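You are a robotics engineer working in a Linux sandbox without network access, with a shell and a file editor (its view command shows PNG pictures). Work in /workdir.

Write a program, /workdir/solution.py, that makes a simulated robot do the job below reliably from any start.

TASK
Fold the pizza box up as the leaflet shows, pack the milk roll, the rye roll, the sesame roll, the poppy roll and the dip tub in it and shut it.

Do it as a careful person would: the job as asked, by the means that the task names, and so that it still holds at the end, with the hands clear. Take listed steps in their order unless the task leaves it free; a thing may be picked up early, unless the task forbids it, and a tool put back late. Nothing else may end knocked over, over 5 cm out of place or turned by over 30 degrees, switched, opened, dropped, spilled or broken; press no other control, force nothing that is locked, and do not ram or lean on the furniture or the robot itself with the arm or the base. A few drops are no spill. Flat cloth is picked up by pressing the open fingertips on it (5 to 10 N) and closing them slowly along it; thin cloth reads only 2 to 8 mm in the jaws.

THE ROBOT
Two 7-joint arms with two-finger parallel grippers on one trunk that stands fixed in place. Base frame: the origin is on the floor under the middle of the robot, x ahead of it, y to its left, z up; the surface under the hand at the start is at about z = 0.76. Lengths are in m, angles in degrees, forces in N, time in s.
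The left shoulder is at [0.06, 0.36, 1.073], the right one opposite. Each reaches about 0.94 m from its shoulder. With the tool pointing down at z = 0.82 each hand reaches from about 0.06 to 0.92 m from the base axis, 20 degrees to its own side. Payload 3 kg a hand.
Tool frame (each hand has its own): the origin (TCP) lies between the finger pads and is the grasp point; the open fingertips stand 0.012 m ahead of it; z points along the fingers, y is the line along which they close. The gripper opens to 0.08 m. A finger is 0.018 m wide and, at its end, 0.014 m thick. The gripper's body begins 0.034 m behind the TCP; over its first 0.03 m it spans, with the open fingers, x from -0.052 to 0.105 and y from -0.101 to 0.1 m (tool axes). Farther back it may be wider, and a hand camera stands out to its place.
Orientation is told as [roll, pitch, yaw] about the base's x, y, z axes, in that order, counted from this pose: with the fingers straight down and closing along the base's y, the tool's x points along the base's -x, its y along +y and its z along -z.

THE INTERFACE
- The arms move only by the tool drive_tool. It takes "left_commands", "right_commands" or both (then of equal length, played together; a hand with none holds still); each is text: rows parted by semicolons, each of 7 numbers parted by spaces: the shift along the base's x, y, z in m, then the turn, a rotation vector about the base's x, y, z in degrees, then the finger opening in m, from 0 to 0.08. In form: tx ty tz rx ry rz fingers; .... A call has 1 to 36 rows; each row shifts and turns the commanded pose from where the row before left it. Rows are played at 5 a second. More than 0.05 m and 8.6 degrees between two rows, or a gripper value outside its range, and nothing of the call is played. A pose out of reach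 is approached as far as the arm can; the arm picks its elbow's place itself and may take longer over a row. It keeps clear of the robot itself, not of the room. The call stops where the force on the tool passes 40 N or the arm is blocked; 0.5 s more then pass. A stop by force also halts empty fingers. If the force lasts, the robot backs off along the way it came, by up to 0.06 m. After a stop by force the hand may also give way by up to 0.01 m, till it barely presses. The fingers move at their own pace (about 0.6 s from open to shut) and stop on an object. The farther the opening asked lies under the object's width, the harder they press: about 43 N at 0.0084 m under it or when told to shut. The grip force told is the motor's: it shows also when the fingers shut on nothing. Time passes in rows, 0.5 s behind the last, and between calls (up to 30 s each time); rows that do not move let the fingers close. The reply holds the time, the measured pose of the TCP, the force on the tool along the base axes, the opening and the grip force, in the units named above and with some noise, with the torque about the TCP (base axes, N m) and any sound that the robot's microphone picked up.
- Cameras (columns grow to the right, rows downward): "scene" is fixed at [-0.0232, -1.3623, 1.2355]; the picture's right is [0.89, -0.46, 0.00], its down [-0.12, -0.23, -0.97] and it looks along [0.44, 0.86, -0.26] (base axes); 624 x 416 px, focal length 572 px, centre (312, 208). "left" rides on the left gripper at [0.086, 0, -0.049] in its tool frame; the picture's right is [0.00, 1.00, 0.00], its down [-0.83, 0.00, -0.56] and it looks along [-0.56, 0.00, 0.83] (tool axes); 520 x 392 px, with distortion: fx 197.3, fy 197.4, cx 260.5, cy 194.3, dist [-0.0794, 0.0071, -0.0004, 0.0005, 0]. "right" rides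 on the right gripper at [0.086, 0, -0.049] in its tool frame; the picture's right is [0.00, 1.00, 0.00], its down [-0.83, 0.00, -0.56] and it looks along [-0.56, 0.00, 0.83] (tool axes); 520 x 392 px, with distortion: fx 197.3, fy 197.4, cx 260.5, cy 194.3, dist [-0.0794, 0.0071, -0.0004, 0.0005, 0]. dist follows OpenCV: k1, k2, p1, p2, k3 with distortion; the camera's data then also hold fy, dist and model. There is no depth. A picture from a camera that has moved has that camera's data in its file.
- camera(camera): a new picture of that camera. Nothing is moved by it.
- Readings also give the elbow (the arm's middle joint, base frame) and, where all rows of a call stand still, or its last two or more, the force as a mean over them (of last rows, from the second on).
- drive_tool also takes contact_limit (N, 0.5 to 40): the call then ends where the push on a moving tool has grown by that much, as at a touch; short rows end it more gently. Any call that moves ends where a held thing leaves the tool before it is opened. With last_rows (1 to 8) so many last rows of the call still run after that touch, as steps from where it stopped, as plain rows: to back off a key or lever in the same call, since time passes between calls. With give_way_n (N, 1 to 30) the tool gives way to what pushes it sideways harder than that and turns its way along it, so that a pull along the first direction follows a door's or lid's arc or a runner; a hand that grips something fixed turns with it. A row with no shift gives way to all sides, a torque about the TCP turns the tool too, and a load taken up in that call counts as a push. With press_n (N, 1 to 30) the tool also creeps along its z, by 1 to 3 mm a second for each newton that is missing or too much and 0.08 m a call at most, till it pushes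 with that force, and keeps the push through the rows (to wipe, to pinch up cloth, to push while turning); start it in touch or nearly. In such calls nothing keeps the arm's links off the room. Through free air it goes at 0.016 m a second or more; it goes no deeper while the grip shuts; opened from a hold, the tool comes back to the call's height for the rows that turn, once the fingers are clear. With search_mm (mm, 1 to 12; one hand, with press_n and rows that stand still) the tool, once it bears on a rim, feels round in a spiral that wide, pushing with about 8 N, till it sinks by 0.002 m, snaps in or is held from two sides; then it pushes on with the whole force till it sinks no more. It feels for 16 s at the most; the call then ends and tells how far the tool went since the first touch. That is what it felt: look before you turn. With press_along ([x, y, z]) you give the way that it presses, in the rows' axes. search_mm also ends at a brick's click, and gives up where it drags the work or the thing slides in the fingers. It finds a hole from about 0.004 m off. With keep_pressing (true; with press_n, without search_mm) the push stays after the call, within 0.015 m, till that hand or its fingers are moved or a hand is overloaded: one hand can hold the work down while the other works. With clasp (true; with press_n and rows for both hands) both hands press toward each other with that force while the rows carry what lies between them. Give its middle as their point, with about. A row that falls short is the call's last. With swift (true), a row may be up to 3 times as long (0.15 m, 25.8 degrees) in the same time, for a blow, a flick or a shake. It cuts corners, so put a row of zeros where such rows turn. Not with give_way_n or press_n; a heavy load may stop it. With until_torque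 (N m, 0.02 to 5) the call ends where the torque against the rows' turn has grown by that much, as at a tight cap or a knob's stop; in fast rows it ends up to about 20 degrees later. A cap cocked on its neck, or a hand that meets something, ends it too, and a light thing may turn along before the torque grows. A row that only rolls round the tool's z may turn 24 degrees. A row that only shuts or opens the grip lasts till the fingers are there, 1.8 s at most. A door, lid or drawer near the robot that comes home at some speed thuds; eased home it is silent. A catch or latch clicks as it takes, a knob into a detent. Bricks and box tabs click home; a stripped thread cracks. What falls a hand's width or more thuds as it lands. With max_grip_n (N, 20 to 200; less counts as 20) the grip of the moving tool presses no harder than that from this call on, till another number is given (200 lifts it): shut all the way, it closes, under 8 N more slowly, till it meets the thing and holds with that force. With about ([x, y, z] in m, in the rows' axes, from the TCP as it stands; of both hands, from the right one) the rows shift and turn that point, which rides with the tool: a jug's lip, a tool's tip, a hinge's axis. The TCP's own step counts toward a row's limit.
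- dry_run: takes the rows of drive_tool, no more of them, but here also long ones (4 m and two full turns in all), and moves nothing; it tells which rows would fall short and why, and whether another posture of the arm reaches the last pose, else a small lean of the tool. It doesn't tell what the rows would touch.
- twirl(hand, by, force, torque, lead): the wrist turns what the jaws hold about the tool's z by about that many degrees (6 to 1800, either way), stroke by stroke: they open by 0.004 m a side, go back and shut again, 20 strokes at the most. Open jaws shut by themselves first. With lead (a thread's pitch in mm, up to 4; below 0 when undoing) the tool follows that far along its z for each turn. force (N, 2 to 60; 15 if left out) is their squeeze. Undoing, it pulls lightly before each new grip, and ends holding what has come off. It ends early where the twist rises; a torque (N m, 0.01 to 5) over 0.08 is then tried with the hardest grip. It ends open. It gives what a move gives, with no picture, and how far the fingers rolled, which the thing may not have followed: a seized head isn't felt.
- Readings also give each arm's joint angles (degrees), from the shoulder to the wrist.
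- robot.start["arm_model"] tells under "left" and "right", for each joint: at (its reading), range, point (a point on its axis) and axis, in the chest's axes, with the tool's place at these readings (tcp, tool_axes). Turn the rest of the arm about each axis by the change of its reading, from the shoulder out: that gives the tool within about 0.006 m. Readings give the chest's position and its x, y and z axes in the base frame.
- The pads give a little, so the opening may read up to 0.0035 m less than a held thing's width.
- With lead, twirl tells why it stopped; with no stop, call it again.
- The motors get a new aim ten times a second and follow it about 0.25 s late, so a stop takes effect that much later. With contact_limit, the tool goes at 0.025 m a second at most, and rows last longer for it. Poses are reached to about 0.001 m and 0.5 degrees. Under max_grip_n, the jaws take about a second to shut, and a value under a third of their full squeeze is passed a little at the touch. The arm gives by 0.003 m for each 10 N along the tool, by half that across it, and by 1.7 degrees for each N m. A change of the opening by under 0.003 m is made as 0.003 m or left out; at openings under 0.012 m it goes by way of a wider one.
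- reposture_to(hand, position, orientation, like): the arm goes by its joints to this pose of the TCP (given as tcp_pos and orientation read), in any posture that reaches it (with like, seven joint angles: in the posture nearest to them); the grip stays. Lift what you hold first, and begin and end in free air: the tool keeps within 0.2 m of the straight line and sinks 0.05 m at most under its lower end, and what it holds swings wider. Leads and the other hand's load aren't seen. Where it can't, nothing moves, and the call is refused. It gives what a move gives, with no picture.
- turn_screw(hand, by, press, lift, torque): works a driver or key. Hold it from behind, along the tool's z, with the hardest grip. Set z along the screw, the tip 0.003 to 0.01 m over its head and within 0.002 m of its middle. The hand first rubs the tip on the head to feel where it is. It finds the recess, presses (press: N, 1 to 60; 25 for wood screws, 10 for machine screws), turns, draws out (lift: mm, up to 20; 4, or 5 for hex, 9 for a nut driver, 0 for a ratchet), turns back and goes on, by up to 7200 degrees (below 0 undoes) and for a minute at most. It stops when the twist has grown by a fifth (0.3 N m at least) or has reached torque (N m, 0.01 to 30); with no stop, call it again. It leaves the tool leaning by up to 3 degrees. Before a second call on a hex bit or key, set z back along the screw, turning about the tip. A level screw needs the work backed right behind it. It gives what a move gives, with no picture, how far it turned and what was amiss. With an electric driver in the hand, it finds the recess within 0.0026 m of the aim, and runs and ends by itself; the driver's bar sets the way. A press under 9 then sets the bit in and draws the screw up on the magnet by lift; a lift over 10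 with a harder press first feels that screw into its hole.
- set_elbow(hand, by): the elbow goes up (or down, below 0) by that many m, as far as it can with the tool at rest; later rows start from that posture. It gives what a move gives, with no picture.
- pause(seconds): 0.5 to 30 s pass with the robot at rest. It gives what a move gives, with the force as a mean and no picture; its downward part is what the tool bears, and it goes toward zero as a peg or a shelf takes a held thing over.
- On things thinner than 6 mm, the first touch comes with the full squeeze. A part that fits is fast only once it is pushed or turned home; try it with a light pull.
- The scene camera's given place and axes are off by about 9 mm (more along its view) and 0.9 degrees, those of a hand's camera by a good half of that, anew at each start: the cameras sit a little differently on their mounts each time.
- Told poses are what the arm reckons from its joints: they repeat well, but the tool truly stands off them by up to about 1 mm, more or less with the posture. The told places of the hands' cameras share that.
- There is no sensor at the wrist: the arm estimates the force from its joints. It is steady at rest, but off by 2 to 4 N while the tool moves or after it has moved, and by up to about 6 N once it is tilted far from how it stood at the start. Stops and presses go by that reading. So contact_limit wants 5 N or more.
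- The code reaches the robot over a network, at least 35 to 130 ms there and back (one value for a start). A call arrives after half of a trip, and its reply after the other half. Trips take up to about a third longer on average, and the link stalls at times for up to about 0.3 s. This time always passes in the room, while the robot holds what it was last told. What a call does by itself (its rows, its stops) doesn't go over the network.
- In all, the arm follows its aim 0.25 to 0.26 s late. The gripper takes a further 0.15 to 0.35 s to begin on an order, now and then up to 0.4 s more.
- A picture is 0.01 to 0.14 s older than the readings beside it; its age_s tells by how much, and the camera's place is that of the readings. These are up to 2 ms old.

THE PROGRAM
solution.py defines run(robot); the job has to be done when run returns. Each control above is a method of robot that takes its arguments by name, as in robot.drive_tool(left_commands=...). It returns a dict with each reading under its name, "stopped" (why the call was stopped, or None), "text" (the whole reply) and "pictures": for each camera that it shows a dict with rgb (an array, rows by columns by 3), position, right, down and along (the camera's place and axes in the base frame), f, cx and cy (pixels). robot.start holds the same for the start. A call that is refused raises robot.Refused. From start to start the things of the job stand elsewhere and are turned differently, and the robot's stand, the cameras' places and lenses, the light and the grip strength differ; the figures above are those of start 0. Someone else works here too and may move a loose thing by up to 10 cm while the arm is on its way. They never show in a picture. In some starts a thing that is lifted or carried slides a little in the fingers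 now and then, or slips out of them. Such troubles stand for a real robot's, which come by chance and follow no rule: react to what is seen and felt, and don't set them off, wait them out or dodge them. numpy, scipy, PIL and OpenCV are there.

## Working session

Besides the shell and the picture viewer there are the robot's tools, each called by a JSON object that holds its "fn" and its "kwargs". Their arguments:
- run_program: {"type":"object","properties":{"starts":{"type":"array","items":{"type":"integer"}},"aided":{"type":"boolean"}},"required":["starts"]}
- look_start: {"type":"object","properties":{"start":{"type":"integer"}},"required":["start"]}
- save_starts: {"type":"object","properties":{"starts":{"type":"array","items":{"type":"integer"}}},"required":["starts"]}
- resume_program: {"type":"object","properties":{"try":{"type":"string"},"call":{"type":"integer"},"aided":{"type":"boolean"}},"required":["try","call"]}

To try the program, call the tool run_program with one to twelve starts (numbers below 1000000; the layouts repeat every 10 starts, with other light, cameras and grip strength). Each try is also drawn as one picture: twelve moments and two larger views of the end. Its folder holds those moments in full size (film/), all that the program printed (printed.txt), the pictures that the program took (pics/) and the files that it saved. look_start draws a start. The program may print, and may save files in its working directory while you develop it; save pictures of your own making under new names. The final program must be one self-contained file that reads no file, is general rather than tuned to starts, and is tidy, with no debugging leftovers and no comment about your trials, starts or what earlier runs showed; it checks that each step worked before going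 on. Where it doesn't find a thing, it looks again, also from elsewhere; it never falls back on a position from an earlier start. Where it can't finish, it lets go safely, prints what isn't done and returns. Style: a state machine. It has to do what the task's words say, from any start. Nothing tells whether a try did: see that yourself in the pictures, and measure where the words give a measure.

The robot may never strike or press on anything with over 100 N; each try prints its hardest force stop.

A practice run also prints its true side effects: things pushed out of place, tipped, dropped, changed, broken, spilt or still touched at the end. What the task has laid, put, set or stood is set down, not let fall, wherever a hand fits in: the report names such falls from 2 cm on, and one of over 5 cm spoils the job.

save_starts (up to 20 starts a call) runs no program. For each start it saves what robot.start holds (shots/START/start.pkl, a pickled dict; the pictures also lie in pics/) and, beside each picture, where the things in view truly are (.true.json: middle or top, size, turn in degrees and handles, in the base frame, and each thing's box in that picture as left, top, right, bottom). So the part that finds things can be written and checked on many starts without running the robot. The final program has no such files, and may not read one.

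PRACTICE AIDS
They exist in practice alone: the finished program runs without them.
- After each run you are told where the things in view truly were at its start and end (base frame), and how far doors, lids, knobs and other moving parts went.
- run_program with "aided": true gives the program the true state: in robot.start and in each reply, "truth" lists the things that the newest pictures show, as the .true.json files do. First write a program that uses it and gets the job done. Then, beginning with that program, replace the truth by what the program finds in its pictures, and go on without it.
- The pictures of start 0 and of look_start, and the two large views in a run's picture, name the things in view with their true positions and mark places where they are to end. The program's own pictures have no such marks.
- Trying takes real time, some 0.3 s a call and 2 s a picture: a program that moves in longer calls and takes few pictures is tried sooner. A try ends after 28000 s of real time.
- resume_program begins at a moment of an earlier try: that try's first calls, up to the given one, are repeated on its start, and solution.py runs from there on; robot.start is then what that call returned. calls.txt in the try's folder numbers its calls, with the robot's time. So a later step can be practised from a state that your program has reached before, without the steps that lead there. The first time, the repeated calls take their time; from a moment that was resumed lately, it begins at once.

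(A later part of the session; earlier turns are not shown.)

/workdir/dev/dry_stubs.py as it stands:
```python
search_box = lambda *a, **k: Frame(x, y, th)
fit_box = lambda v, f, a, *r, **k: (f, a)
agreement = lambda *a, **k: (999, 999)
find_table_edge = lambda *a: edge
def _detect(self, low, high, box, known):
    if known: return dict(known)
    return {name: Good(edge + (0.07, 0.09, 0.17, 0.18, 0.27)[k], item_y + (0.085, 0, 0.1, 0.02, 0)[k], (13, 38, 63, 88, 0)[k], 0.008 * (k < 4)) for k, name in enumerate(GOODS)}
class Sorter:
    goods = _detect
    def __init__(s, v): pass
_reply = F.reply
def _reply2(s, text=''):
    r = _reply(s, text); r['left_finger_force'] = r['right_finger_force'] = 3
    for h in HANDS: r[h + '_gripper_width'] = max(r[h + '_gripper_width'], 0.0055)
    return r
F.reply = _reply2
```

```bash
cd /workdir && for d in runs/139_start40*; do echo "== $d: $(cat $d/printed.txt | head -5)"; done; cat dev/verify.py; ls runs/139_start4003 runs/139_start4003/pics | head -100
```

```text
== runs/139_start4000: 
== runs/139_start4001: 
== runs/139_start4002: 
== runs/139_start4003: 
== runs/139_start4004: 
== runs/139_start4005: 
== runs/139_start4006: 
== runs/139_start4007: 
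== runs/139_start4008: 
== runs/139_start4009: 
== runs/139_start4010: 
== runs/139_start4011: 
"""verify.py RUN: for each start the last look into the open box, and the last two views of the shut box."""
import sys, glob
from PIL import Image, ImageDraw
runs = sorted(glob.glob(f'/workdir/runs/{sys.argv[1]}_start*'))
W, H = 260, 196
sheet = Image.new('RGB', (W * 6, H * ((len(runs) + 1) // 2)))
for i, run in enumerate(runs):
    pics = sorted(glob.glob(run + '/pics/*.png'), key=lambda p: int(p.split('/')[-1].split('_')[0]))
    for k, (p, crop) in enumerate(((pics[-6], (130, 90, 390, 286)), (pics[-2], (100, 60, 420, 301)), (pics[-1], (100, 60, 420, 301)))):
        im = Image.open(p).crop(crop).resize((W, H)); ImageDraw.Draw(im).text((3, 3), run.split('start')[1] + ' ' + p.split('/')[-1], fill='yellow')
        sheet.paste(im, ((i % 2 * 3 + k) * W, i // 2 * H))
sheet.save('/workdir/tmp/v.png')
runs/139_start4003:
calls.txt
film
film.png
pics
printed.txt
solution.py

runs/139_start4003/pics:
000_left.json
000_left.png
000_right.json
000_right.png
000_scene.json
000_scene.png
003_right.json
003_right.png
006_right.json
006_right.png
008_right.json
008_right.png
011_right.json
011_right.png
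015_right.json
015_right.png
017_right.json
017_right.png
019_left.json
019_left.png
028_right.json
028_right.png
036_right.json
036_right.png
040_right.json
040_right.png
042_left.json
042_left.png
045_left.json
045_left.png
047_left.json
047_left.png
069_left.json
069_left.png
070_right.json
070_right.png
095_left.json
095_left.png
096_right.json
096_right.png
119_right.json
119_right.png
131_left.json
131_left.png
132_right.json
132_right.png
157_right.json
157_right.png
168_left.json
168_left.png
169_right.json
169_right.png
185_left.json
185_left.png
195_left.json
195_left.png
196_right.json
196_right.png
210_left.json
210_left.png
235_left.json
235_left.png
236_right.json
236_right.png
245_left.json
245_left.png
303_left.json
303_left.png
304_right.json
304_right.png
316_left.json
316_left.png
317_right.json
317_right.png
320_left.json
320_left.png
323_left.json
323_left.png
349_left.json
349_left.png
355_left.json
355_left.png
358_left.json
358_left.png
361_left.json
361_left.png
378_left.json
378_left.png
384_left.json
384_left.png
387_left.json
```

```bash
cd /workdir && sed -i 's/(130, 90, 390, 286)/(70, 0, 450, 286)/' dev/verify.py && python dev/verify.py 139
```

```text
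(no output)
```

View /workdir/tmp/v.png

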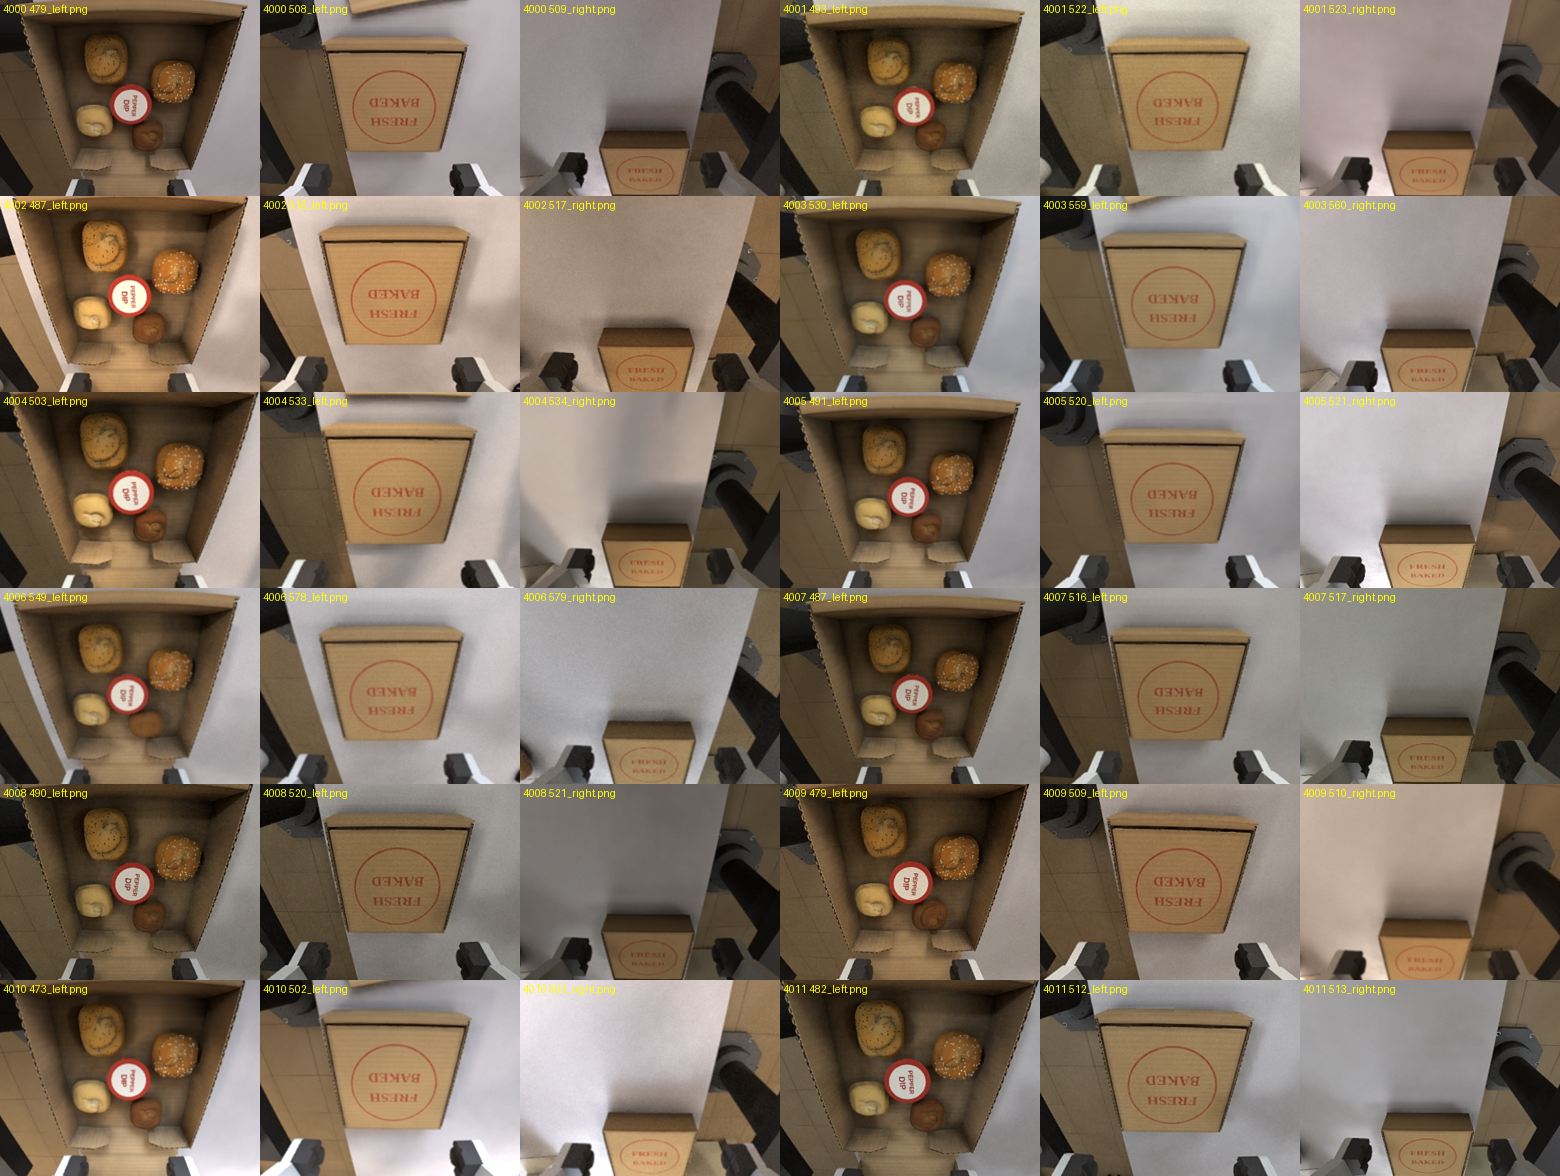

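```bash
cd /workdir && ls runs/139_start4006/pics | grep png | tr '\n' ' '; echo; ls runs/139_start4003/pics | grep png | tr '\n' ' '; echo; ls runs/139_start4009/pics | grep png | tr '\n' ' '; echo; grep -n -i "stopp\|slid\|slip\|thud\|left the" runs/139_start400[369]/calls.txt | head -20; head -5 runs/139_start4006/calls.txt | cut -c1-200; cat cat.py
```

```text
000_left.png 000_right.png 000_scene.png 003_right.png 006_right.png 008_right.png 011_right.png 015_right.png 017_right.png 019_left.png 029_right.png 037_right.png 045_right.png 048_right.png 051_left.png 053_left.png 056_left.png 074_left.png 075_right.png 100_left.png 101_right.png 122_right.png 134_left.png 135_right.png 157_right.png 169_left.png 170_right.png 186_left.png 196_left.png 197_right.png 211_left.png 238_left.png 239_right.png 248_left.png 306_left.png 307_right.png 319_left.png 320_right.png 323_left.png 326_left.png 361_left.png 366_left.png 369_left.png 372_left.png 390_left.png 395_left.png 398_left.png 400_left.png 402_left.png 405_left.png 423_left.png 428_left.png 431_left.png 433_left.png 435_left.png 438_left.png 449_left.png 454_left.png 457_left.png 460_left.png 486_left.png 491_left.png 494_left.png 497_left.png 522_left.png 527_left.png 530_left.png 533_left.png 543_left.png 549_left.png 553_left.png 554_right.png 569_left.png 578_left.png 579_right.png 
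000_left.png 000_right.png 000_scene.png 003_right.png 006_right.png 008_right.png 011_right.png 015_right.png 017_right.png 019_left.png 028_right.png 036_right.png 040_right.png 042_left.png 045_left.png 047_left.png 069_left.png 070_right.png 095_left.png 096_right.png 119_right.png 131_left.png 132_right.png 157_right.png 168_left.png 169_right.png 185_left.png 195_left.png 196_right.png 210_left.png 235_left.png 236_right.png 245_left.png 303_left.png 304_right.png 316_left.png 317_right.png 320_left.png 323_left.png 349_left.png 355_left.png 358_left.png 361_left.png 378_left.png 384_left.png 387_left.png 390_left.png 407_left.png 413_left.png 439_left.png 445_left.png 448_left.png 451_left.png 477_left.png 482_left.png 485_left.png 488_left.png 499_left.png 504_left.png 508_left.png 510_left.png 512_left.png 515_left.png 525_left.png 530_left.png 534_left.png 535_right.png 551_left.png 559_left.png 560_right.png 
000_left.png 000_right.png 000_scene.png 003_right.png 006_right.png 008_right.png 011_right.png 015_right.png 017_right.png 019_left.png 028_right.png 036_right.png 040_right.png 042_left.png 045_left.png 047_left.png 069_left.png 070_right.png 096_left.png 097_right.png 121_right.png 132_left.png 134_right.png 158_right.png 170_left.png 171_right.png 188_left.png 198_left.png 199_right.png 214_left.png 242_left.png 243_right.png 252_left.png 310_left.png 311_right.png 323_left.png 324_right.png 327_left.png 330_left.png 356_left.png 362_left.png 365_left.png 368_left.png 378_left.png 383_left.png 386_left.png 389_left.png 415_left.png 421_left.png 424_left.png 427_left.png 452_left.png 458_left.png 461_left.png 464_left.png 474_left.png 479_left.png 483_left.png 484_right.png 500_left.png 509_left.png 510_right.png 
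1 1.1 s drive_tool
2 2.5 s drive_tool
3 2.6 s camera
4 5.6 s drive_tool
5 5.7 s camera
import sys,glob,cv2,numpy as np
# cat.py RUN name[:x0,y0,x1,y1] ... -> tmp/v.png
d=sorted(glob.glob('/workdir/runs/%s*'%sys.argv[1]))[-1]; ims=[]
for a in sys.argv[2:]:
    n,*c=a.split(':'); f=(glob.glob(d+'/pics/'+n+'*.png')+glob.glob(d+'/'+n+'*.png'))[0]; im=cv2.imread(f)
    if c: x0,y0,x1,y1=map(int,c[0].split(',')); im=im[y0:y1,x0:x1]
    ims.append(cv2.resize(im,None,fx=392/im.shape[0],fy=392/im.shape[0],interpolation=cv2.INTER_CUBIC)[:392])
rows=[np.hstack(ims[i:i+3]) for i in range(0,len(ims),3)]; W=max(r.shape[1] for r in rows)
cv2.imwrite('/workdir/tmp/v.png',np.vstack([np.pad(r,((0,0),(0,W-r.shape[1]),(0,0))) for r in rows]))
```

```bash
cd /workdir && python cat.py 139_start4006 390 395 398 400 402 405 423 428 431 433 435 438 449 454 579
```

```text
(no output)
```

View /workdir/tmp/v.png

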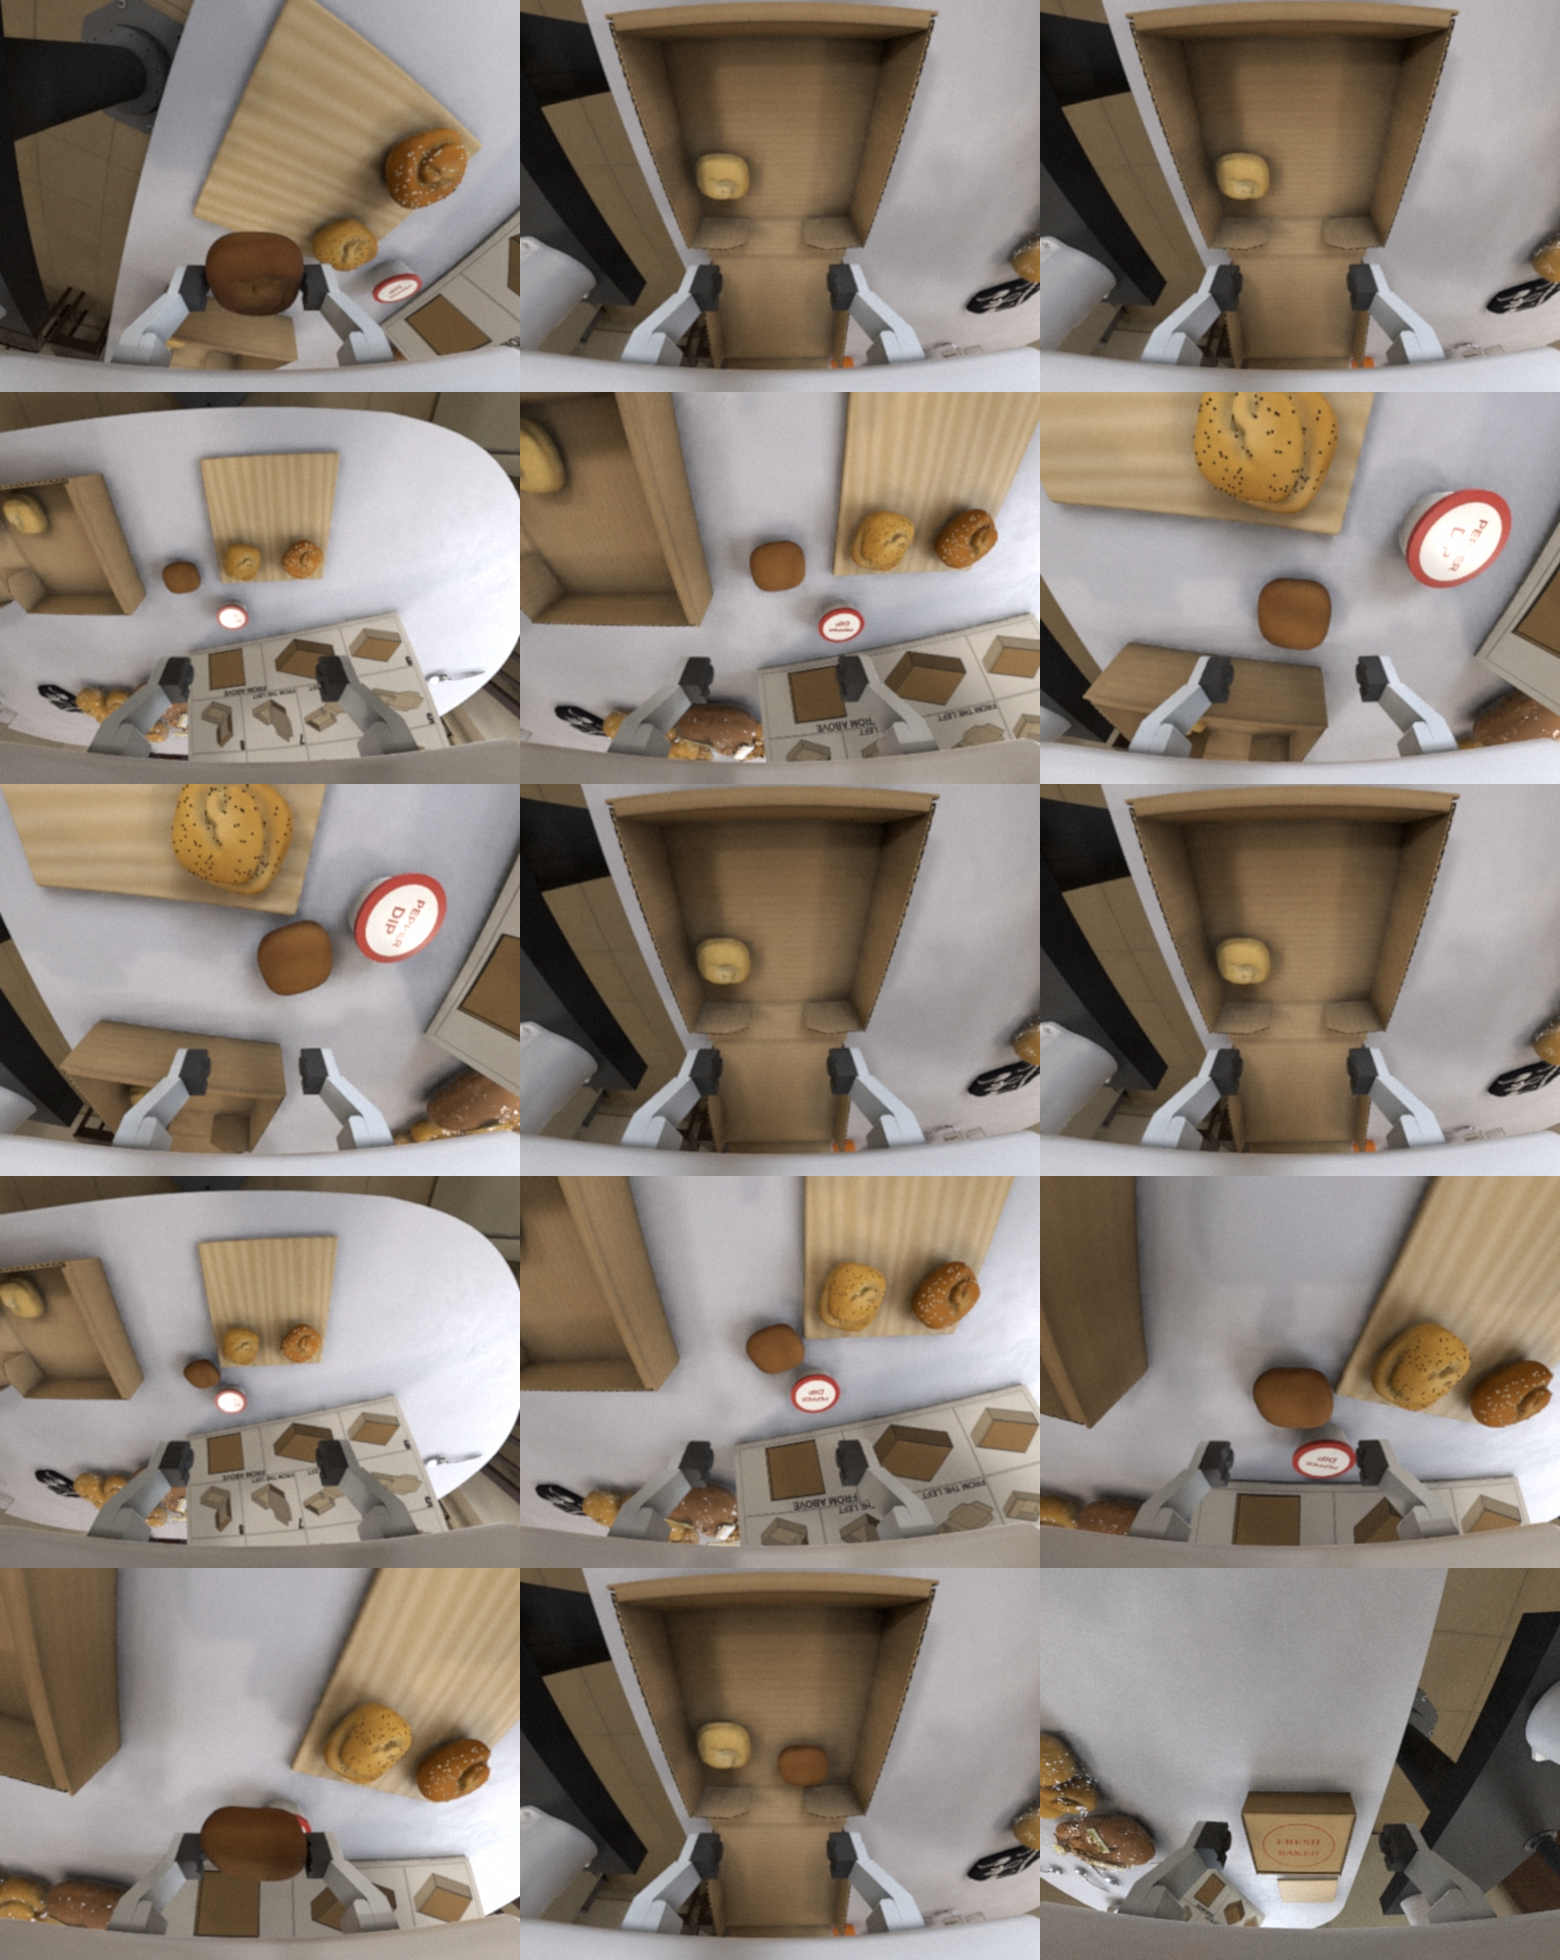

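```bash
cd /workdir && python cat.py 139_start4003 390 407 413 488 499 504 508 510 512 515 525 530 && cp tmp/v.png tmp/v1.png && python cat.py 139_start4009 362 368 378 383 386 479
```

```text
(no output)
```

View /workdir/tmp/v1.png

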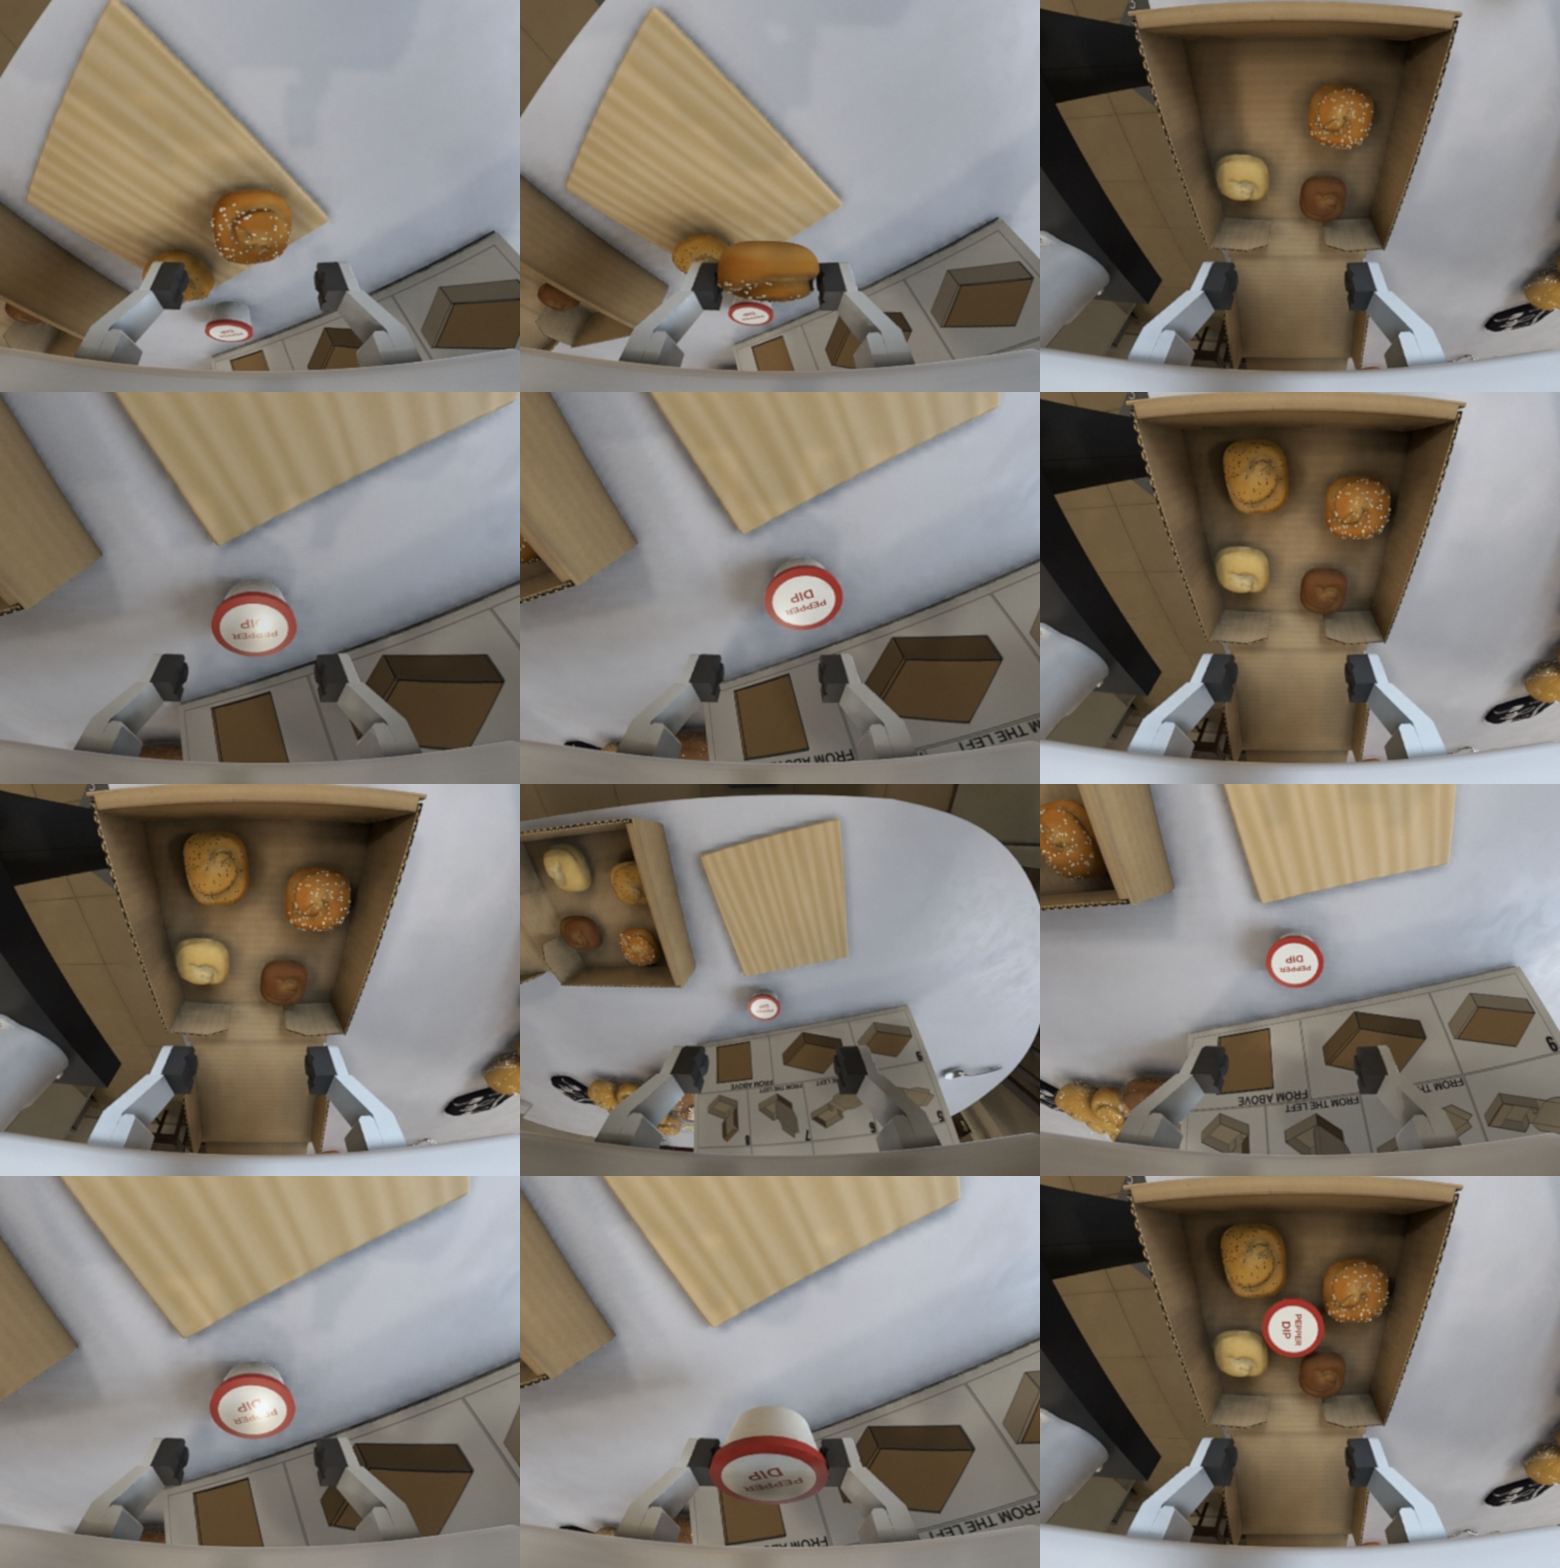

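View /workdir/tmp/v.png

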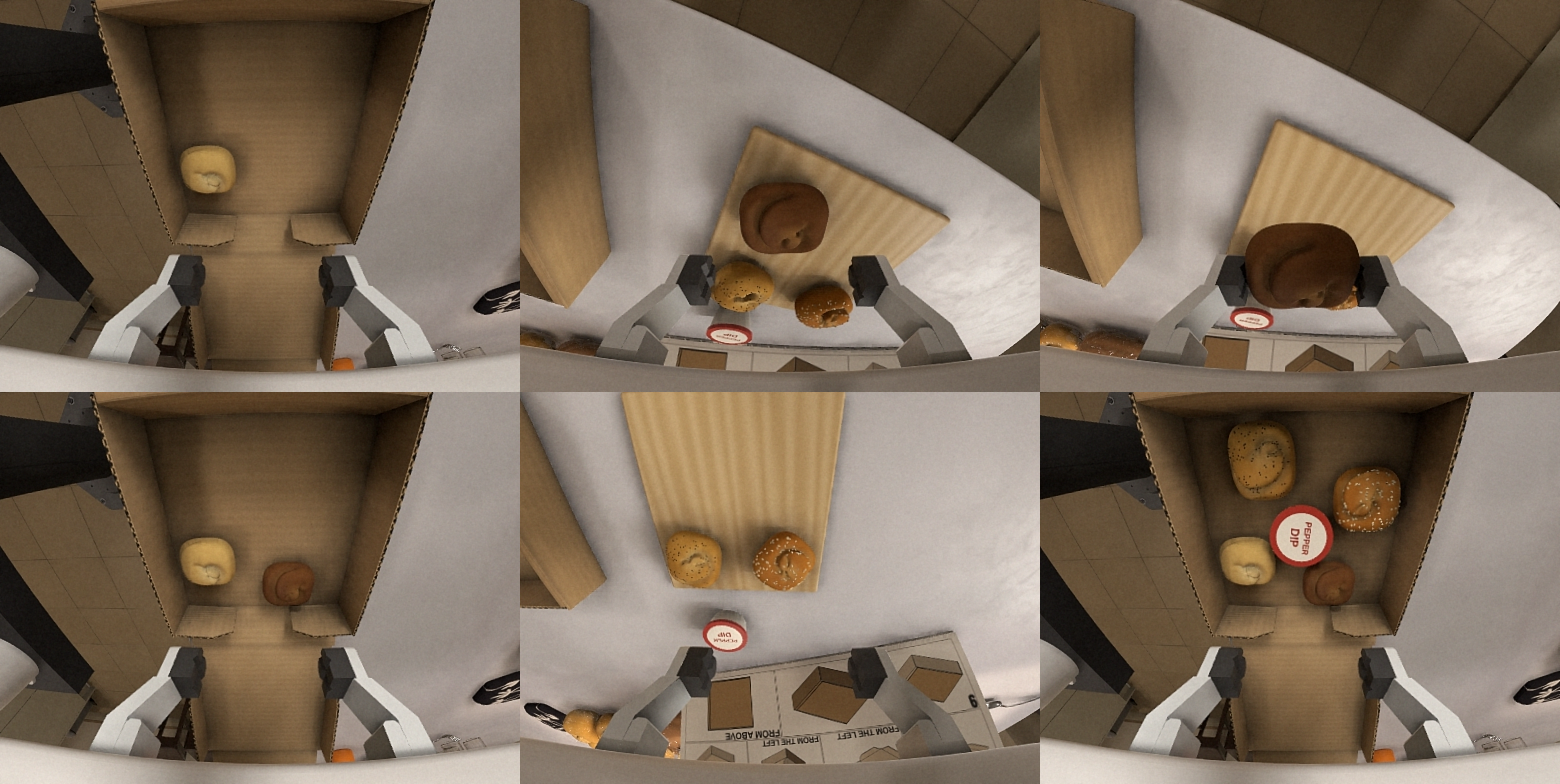

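```bash
cd /workdir && cat dev/dry.py; ls tmp/*.py | tr '\n' ' '; echo
```

```text
"""Kinematic dry run of the job on the layouts."""
import sys, glob, io, contextlib; sys.path.insert(0, '/workdir/dev')
import fake, kin, pickle
exec(''.join(open(f).read() for f in sorted(glob.glob('/workdir/fin/*.py'))))
LAY = [(.604,-.255,2,.4,.03),(.627,-.153,-15,.4,.11),(.549,-.22,23,.35,.085),(.608,-.288,9,.4,.062),(.563,-.32,16,.4,-.012),(.717,-.247,4,.5,.09),(.552,-.187,-30,.35,.14),(.586,-.151,9.3,.4,.129),(.614,-.148,5,.4,.132),(.676,-.15,15,.5,.117)]
class V:
    rgb = None
    def sample(s, *a): return np.ones((1, 11, 3))
    def project(s, p): return np.zeros((11, 2))
class Dry(Job):
    def view(self, hand): return V()
    def locate(self, views): pass
    def calibrate(self, hand, views): self.mounts[hand][0] = 1e-9
class F(fake.Fake):
    def reply(s, text=''): return fake.Fake.reply(s, 'click')
exec(open('/workdir/dev/dry_stubs.py').read())
import os
exec(os.environ.get('SET', ''))
for i in map(int, sys.argv[1]):
    x, y, th, edge, item_y = LAY[i]; s = pickle.load(open(f'/workdir/shots/{i}/start.pkl', 'rb'))
    r = F(edge, {h: s[h + '_joint angles'] for h in HANDS}); r.trace = os.environ.get('TRACE', ''); r.verbose = len(sys.argv) > 2; job = Dry(r); state = job.survey; print('== layout', i)
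    again = [a.split('>') for a in os.environ.get('AGAIN', '').split()]
    while state:
        name = state.__name__; state = state(); o = io.StringIO()
        if again and name == again[0][0]: state = getattr(job, again.pop(0)[1]); job.recover(); print('again', state.__name__)
        with contextlib.redirect_stdout(o): r.report(name)
        if len(sys.argv) > 2 or not o.getvalue().strip().endswith('|'): print(o.getvalue().strip())
    print('time', r.t)
tmp/c_keep.py tmp/e.py tmp/e1.py tmp/ear1.py tmp/ear2.py tmp/ear3.py tmp/ed.py tmp/edge.py tmp/edge2.py tmp/ft.py tmp/g0.py tmp/g1.py tmp/g2.py tmp/g3.py tmp/g4.py tmp/g5.py tmp/g6.py tmp/gv.py tmp/k0.py tmp/k1.py tmp/light.py tmp/newgoods.py tmp/s21.py tmp/s22.py tmp/s23.py tmp/s24.py tmp/s25.py tmp/solution_v1.py tmp/solution_v2.py tmp/solution_v5.py tmp/solution_v6.py tmp/sw.py tmp/t1.py tmp/t2.py tmp/t3.py tmp/t4.py tmp/t5.py tmp/v1.py tmp/v10.py tmp/v11.py tmp/v2.py tmp/v3.py tmp/v4.py tmp/v5.py tmp/v6.py tmp/v8.py tmp/v9.py tmp/vt.py tmp/x1.py tmp/x10.py tmp/x11.py tmp/x12.py tmp/x13.py tmp/x14.py tmp/x15.py tmp/x2.py tmp/x20.py tmp/x21.py tmp/x22.py tmp/x23.py tmp/x3.py tmp/x30.py tmp/x5.py tmp/x6.py tmp/x60.py tmp/x61.py tmp/x62.py tmp/x63.py tmp/x7.py 
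```

```bash
cd /workdir && cat fin/d_arms.py
```

```text
# ---------------------------------------------------------------- moving

class Stopped(Failed):
    """A move was cut short."""


class OutOfReach(Stopped):
    """A hand came as near to its aim as the arm allows."""


class Arms:
    """Both arms, driven through absolute poses. `aim` follows the robot's commanded poses."""

    def __init__(self, robot):
        self.robot, self.reply = robot, robot.start
        self.clicks = self.slips = 0
        self.aim = {hand: BASE.pose((0, 0, 0), 0, width=0.08) for hand in HANDS}
        self.holds, self.grips = set(), set()
        self.sync(*HANDS)

    def read(self, hand, name):
        return np.array(self.reply[f'{hand}_{name}'])

    def measured(self, hand):
        axes = Rotation.from_euler('xyz', self.read(hand, 'orientation'), degrees=True).as_matrix() @ TOOL_DOWN
        return Pose.from_axes(self.read(hand, 'tcp_pos'), axes, self.aim[hand].yaw, self.aim[hand].width)

    def sync(self, *hands):
        self.aim.update({hand: self.measured(hand) for hand in hands})

    def move(self, waypoints, step=0.04, swing=8.0):
        """Plays straight legs through the waypoints, each a dict of poses by hand."""
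        hands = [hand for hand in HANDS if any(hand in waypoint for waypoint in waypoints)]
        path, here = [], self.aim
        for waypoint in waypoints:
            there = {**here, **waypoint}
            rows = max(here[hand].rows_to(there[hand], step, swing) for hand in hands)
            path += [{hand: here[hand].toward(there[hand], (i + 1) / rows) for hand in hands} for i in range(rows)]
            here = there
        for first in range(0, len(path), 36):
            played = self.play(hands, path[first:first + 36])
            if self.reply['stopped']:
                return self.move(path[min(first + played, len(path) - 1):], step, swing)

    def play(self, hands, path):
        """One call. It may end early where a pinched thing leaves the fingers; any other stop raises."""
        commands = {}
        for hand in hands:
            poses = [self.aim[hand]] + [row[hand] for row in path]
            rows = [(*(b.p - a.p), *Rotation.from_matrix(b.axes @ a.axes.T).as_rotvec(degrees=True), b.width)
                    for a, b in zip(poses, poses[1:])]
            commands[hand + '_commands'] = '; '.join(' '.join(f'{value:.5f}' for value in row) for row in rows)
        self.reply = self.robot.drive_tool(**commands)
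        self.clicks += 'click' in self.reply['text']
        stop = self.reply['stopped'] or ('out of reach' if 'out of reach' in self.reply['text'] else '')
        row = re.search(r'row (\d+)', stop)
        played = min(int(row[1]), len(path)) if row else len(path)
        self.aim.update(path[played - 1])
        if 'left the tool' in stop:
            self.slips += 1
            self.sync(*hands)
        elif stop:
            self.sync(*(HANDS if 'passed its limit' in stop else hands))
            raise Stopped(stop.split(';')[0]) if self.reply['stopped'] else OutOfReach(stop)
        return played

    def go(self, hand, *poses, **pace):
        self.move([{hand: pose} for pose in poses], **pace)

    def wait(self, hand, width):
        """Stands still while the fingers go to this opening."""
        self.go(hand, *[self.aim[hand].opened(width)] * 4)

    def squeeze(self, hand):
        """The force between the fingers at rest, as a mean: single readings are noisy."""
        self.robot.pause(seconds=0.5)
        return np.mean([self.robot.pause(seconds=0.5)[hand + '_finger_force'] for _ in range(4)])

    def above(self, hand, height):
        return self.aim[hand].raised(max(0.0, TABLE_Z + height - self.aim[hand].p[2]))

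    def over(self, hand, pose, height=0.12):
        """Rises to a height, crosses over, lets the lagging arm catch up and comes straight down to the pose."""
        self.release(hand)
        top = pose.raised(max(0.0, TABLE_Z + height - pose.p[2]))
        self.go(hand, self.above(hand, height), top, top, top, pose)

    def repose(self, hand, pose, like=None):
        """Goes by the joints, to the posture nearest to `like` or else to the plain one with the elbow up."""
        if like is None:
            side, (x, y) = 1 if hand == LEFT else -1, pose.p[:2] - SHOULDERS[hand]
            bearing = -side * np.degrees(np.arctan2(y, x))
            like = (bearing - 15, 20, 15, 130, 0, 40, bearing + side * pose.yaw)
        orientation = Rotation.from_matrix(pose.axes @ TOOL_DOWN).as_euler('xyz', degrees=True)
        self.reply = self.robot.reposture_to(hand=hand, position=pose.p.tolist(), orientation=orientation.tolist(),
                                             like=[float(angle) for angle in like])
        self.aim[hand] = pose.opened(self.aim[hand].width)
        self.sync(hand)
        if self.reply['stopped']:
            raise Stopped(self.reply['stopped'].split(';')[0])

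    def press(self, hand, force, way=(0, 0, -1), limit=0.012):
        """Creeps on till the hand pushes with about this force; the push stays."""
        for _ in range(8):
            missing = force + self.read(hand, 'contact_force') @ way
            if missing < 2 or limit <= 0:
                break
            depth = min(missing / 3500, 0.005)
            self.go(hand, self.aim[hand].moved(depth * np.asarray(way)), step=0.003)
            limit -= depth

    def hold(self, hand, pose):
        """Pins the card to the table with the open fingertips."""
        self.over(hand, pose.opened(0.08).raised(0.012))
        self.holds.add(hand)
        self.go(hand, pose.opened(0.08).raised(-0.003), step=0.002)
        self.press(hand, 24)

    def release(self, hand):
        if hand in self.holds:
            self.holds.remove(hand)
            self.go(hand, self.aim[hand].raised(0.028), step=0.01)

    def pinch(self, hand, pose=None):
        """Shuts the fingers on card, here or on the way to a pose."""
        self.go(hand, *[(pose or self.aim[hand]).opened(0.0)] * 4)
        self.grips.add(hand)
        self.check_grip(hand)

    def check_grip(self, hand):
        if not 0.0015 < self.read(hand, 'gripper_width') < 0.008:
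            raise Failed(f'the {hand} hand does not hold the card')

    def let_go(self, hand, width, back):
        """Opens the fingers and draws them back along themselves."""
        self.grips.discard(hand)
        pose = self.aim[hand].opened(width)
        self.go(hand, pose, pose, pose, pose.moved(-back * pose.axes[:, 2]))

    def withdraw(self, keep=()):
        """Frees the hands from whatever they were at, a pinning hand last. The hands in `keep` do not open."""
        for hand in sorted(HANDS, key=self.holds.__contains__):
            self.holds.discard(hand)
            if self.aim[hand].p[2] < TABLE_Z + 0.19:
                width = self.aim[hand].width
                with suppress(OutOfReach):
                    self.let_go(hand, width if hand in keep else max(width, 0.068), 0.07)
                with suppress(OutOfReach):
                    self.go(hand, self.above(hand, 0.13))
```

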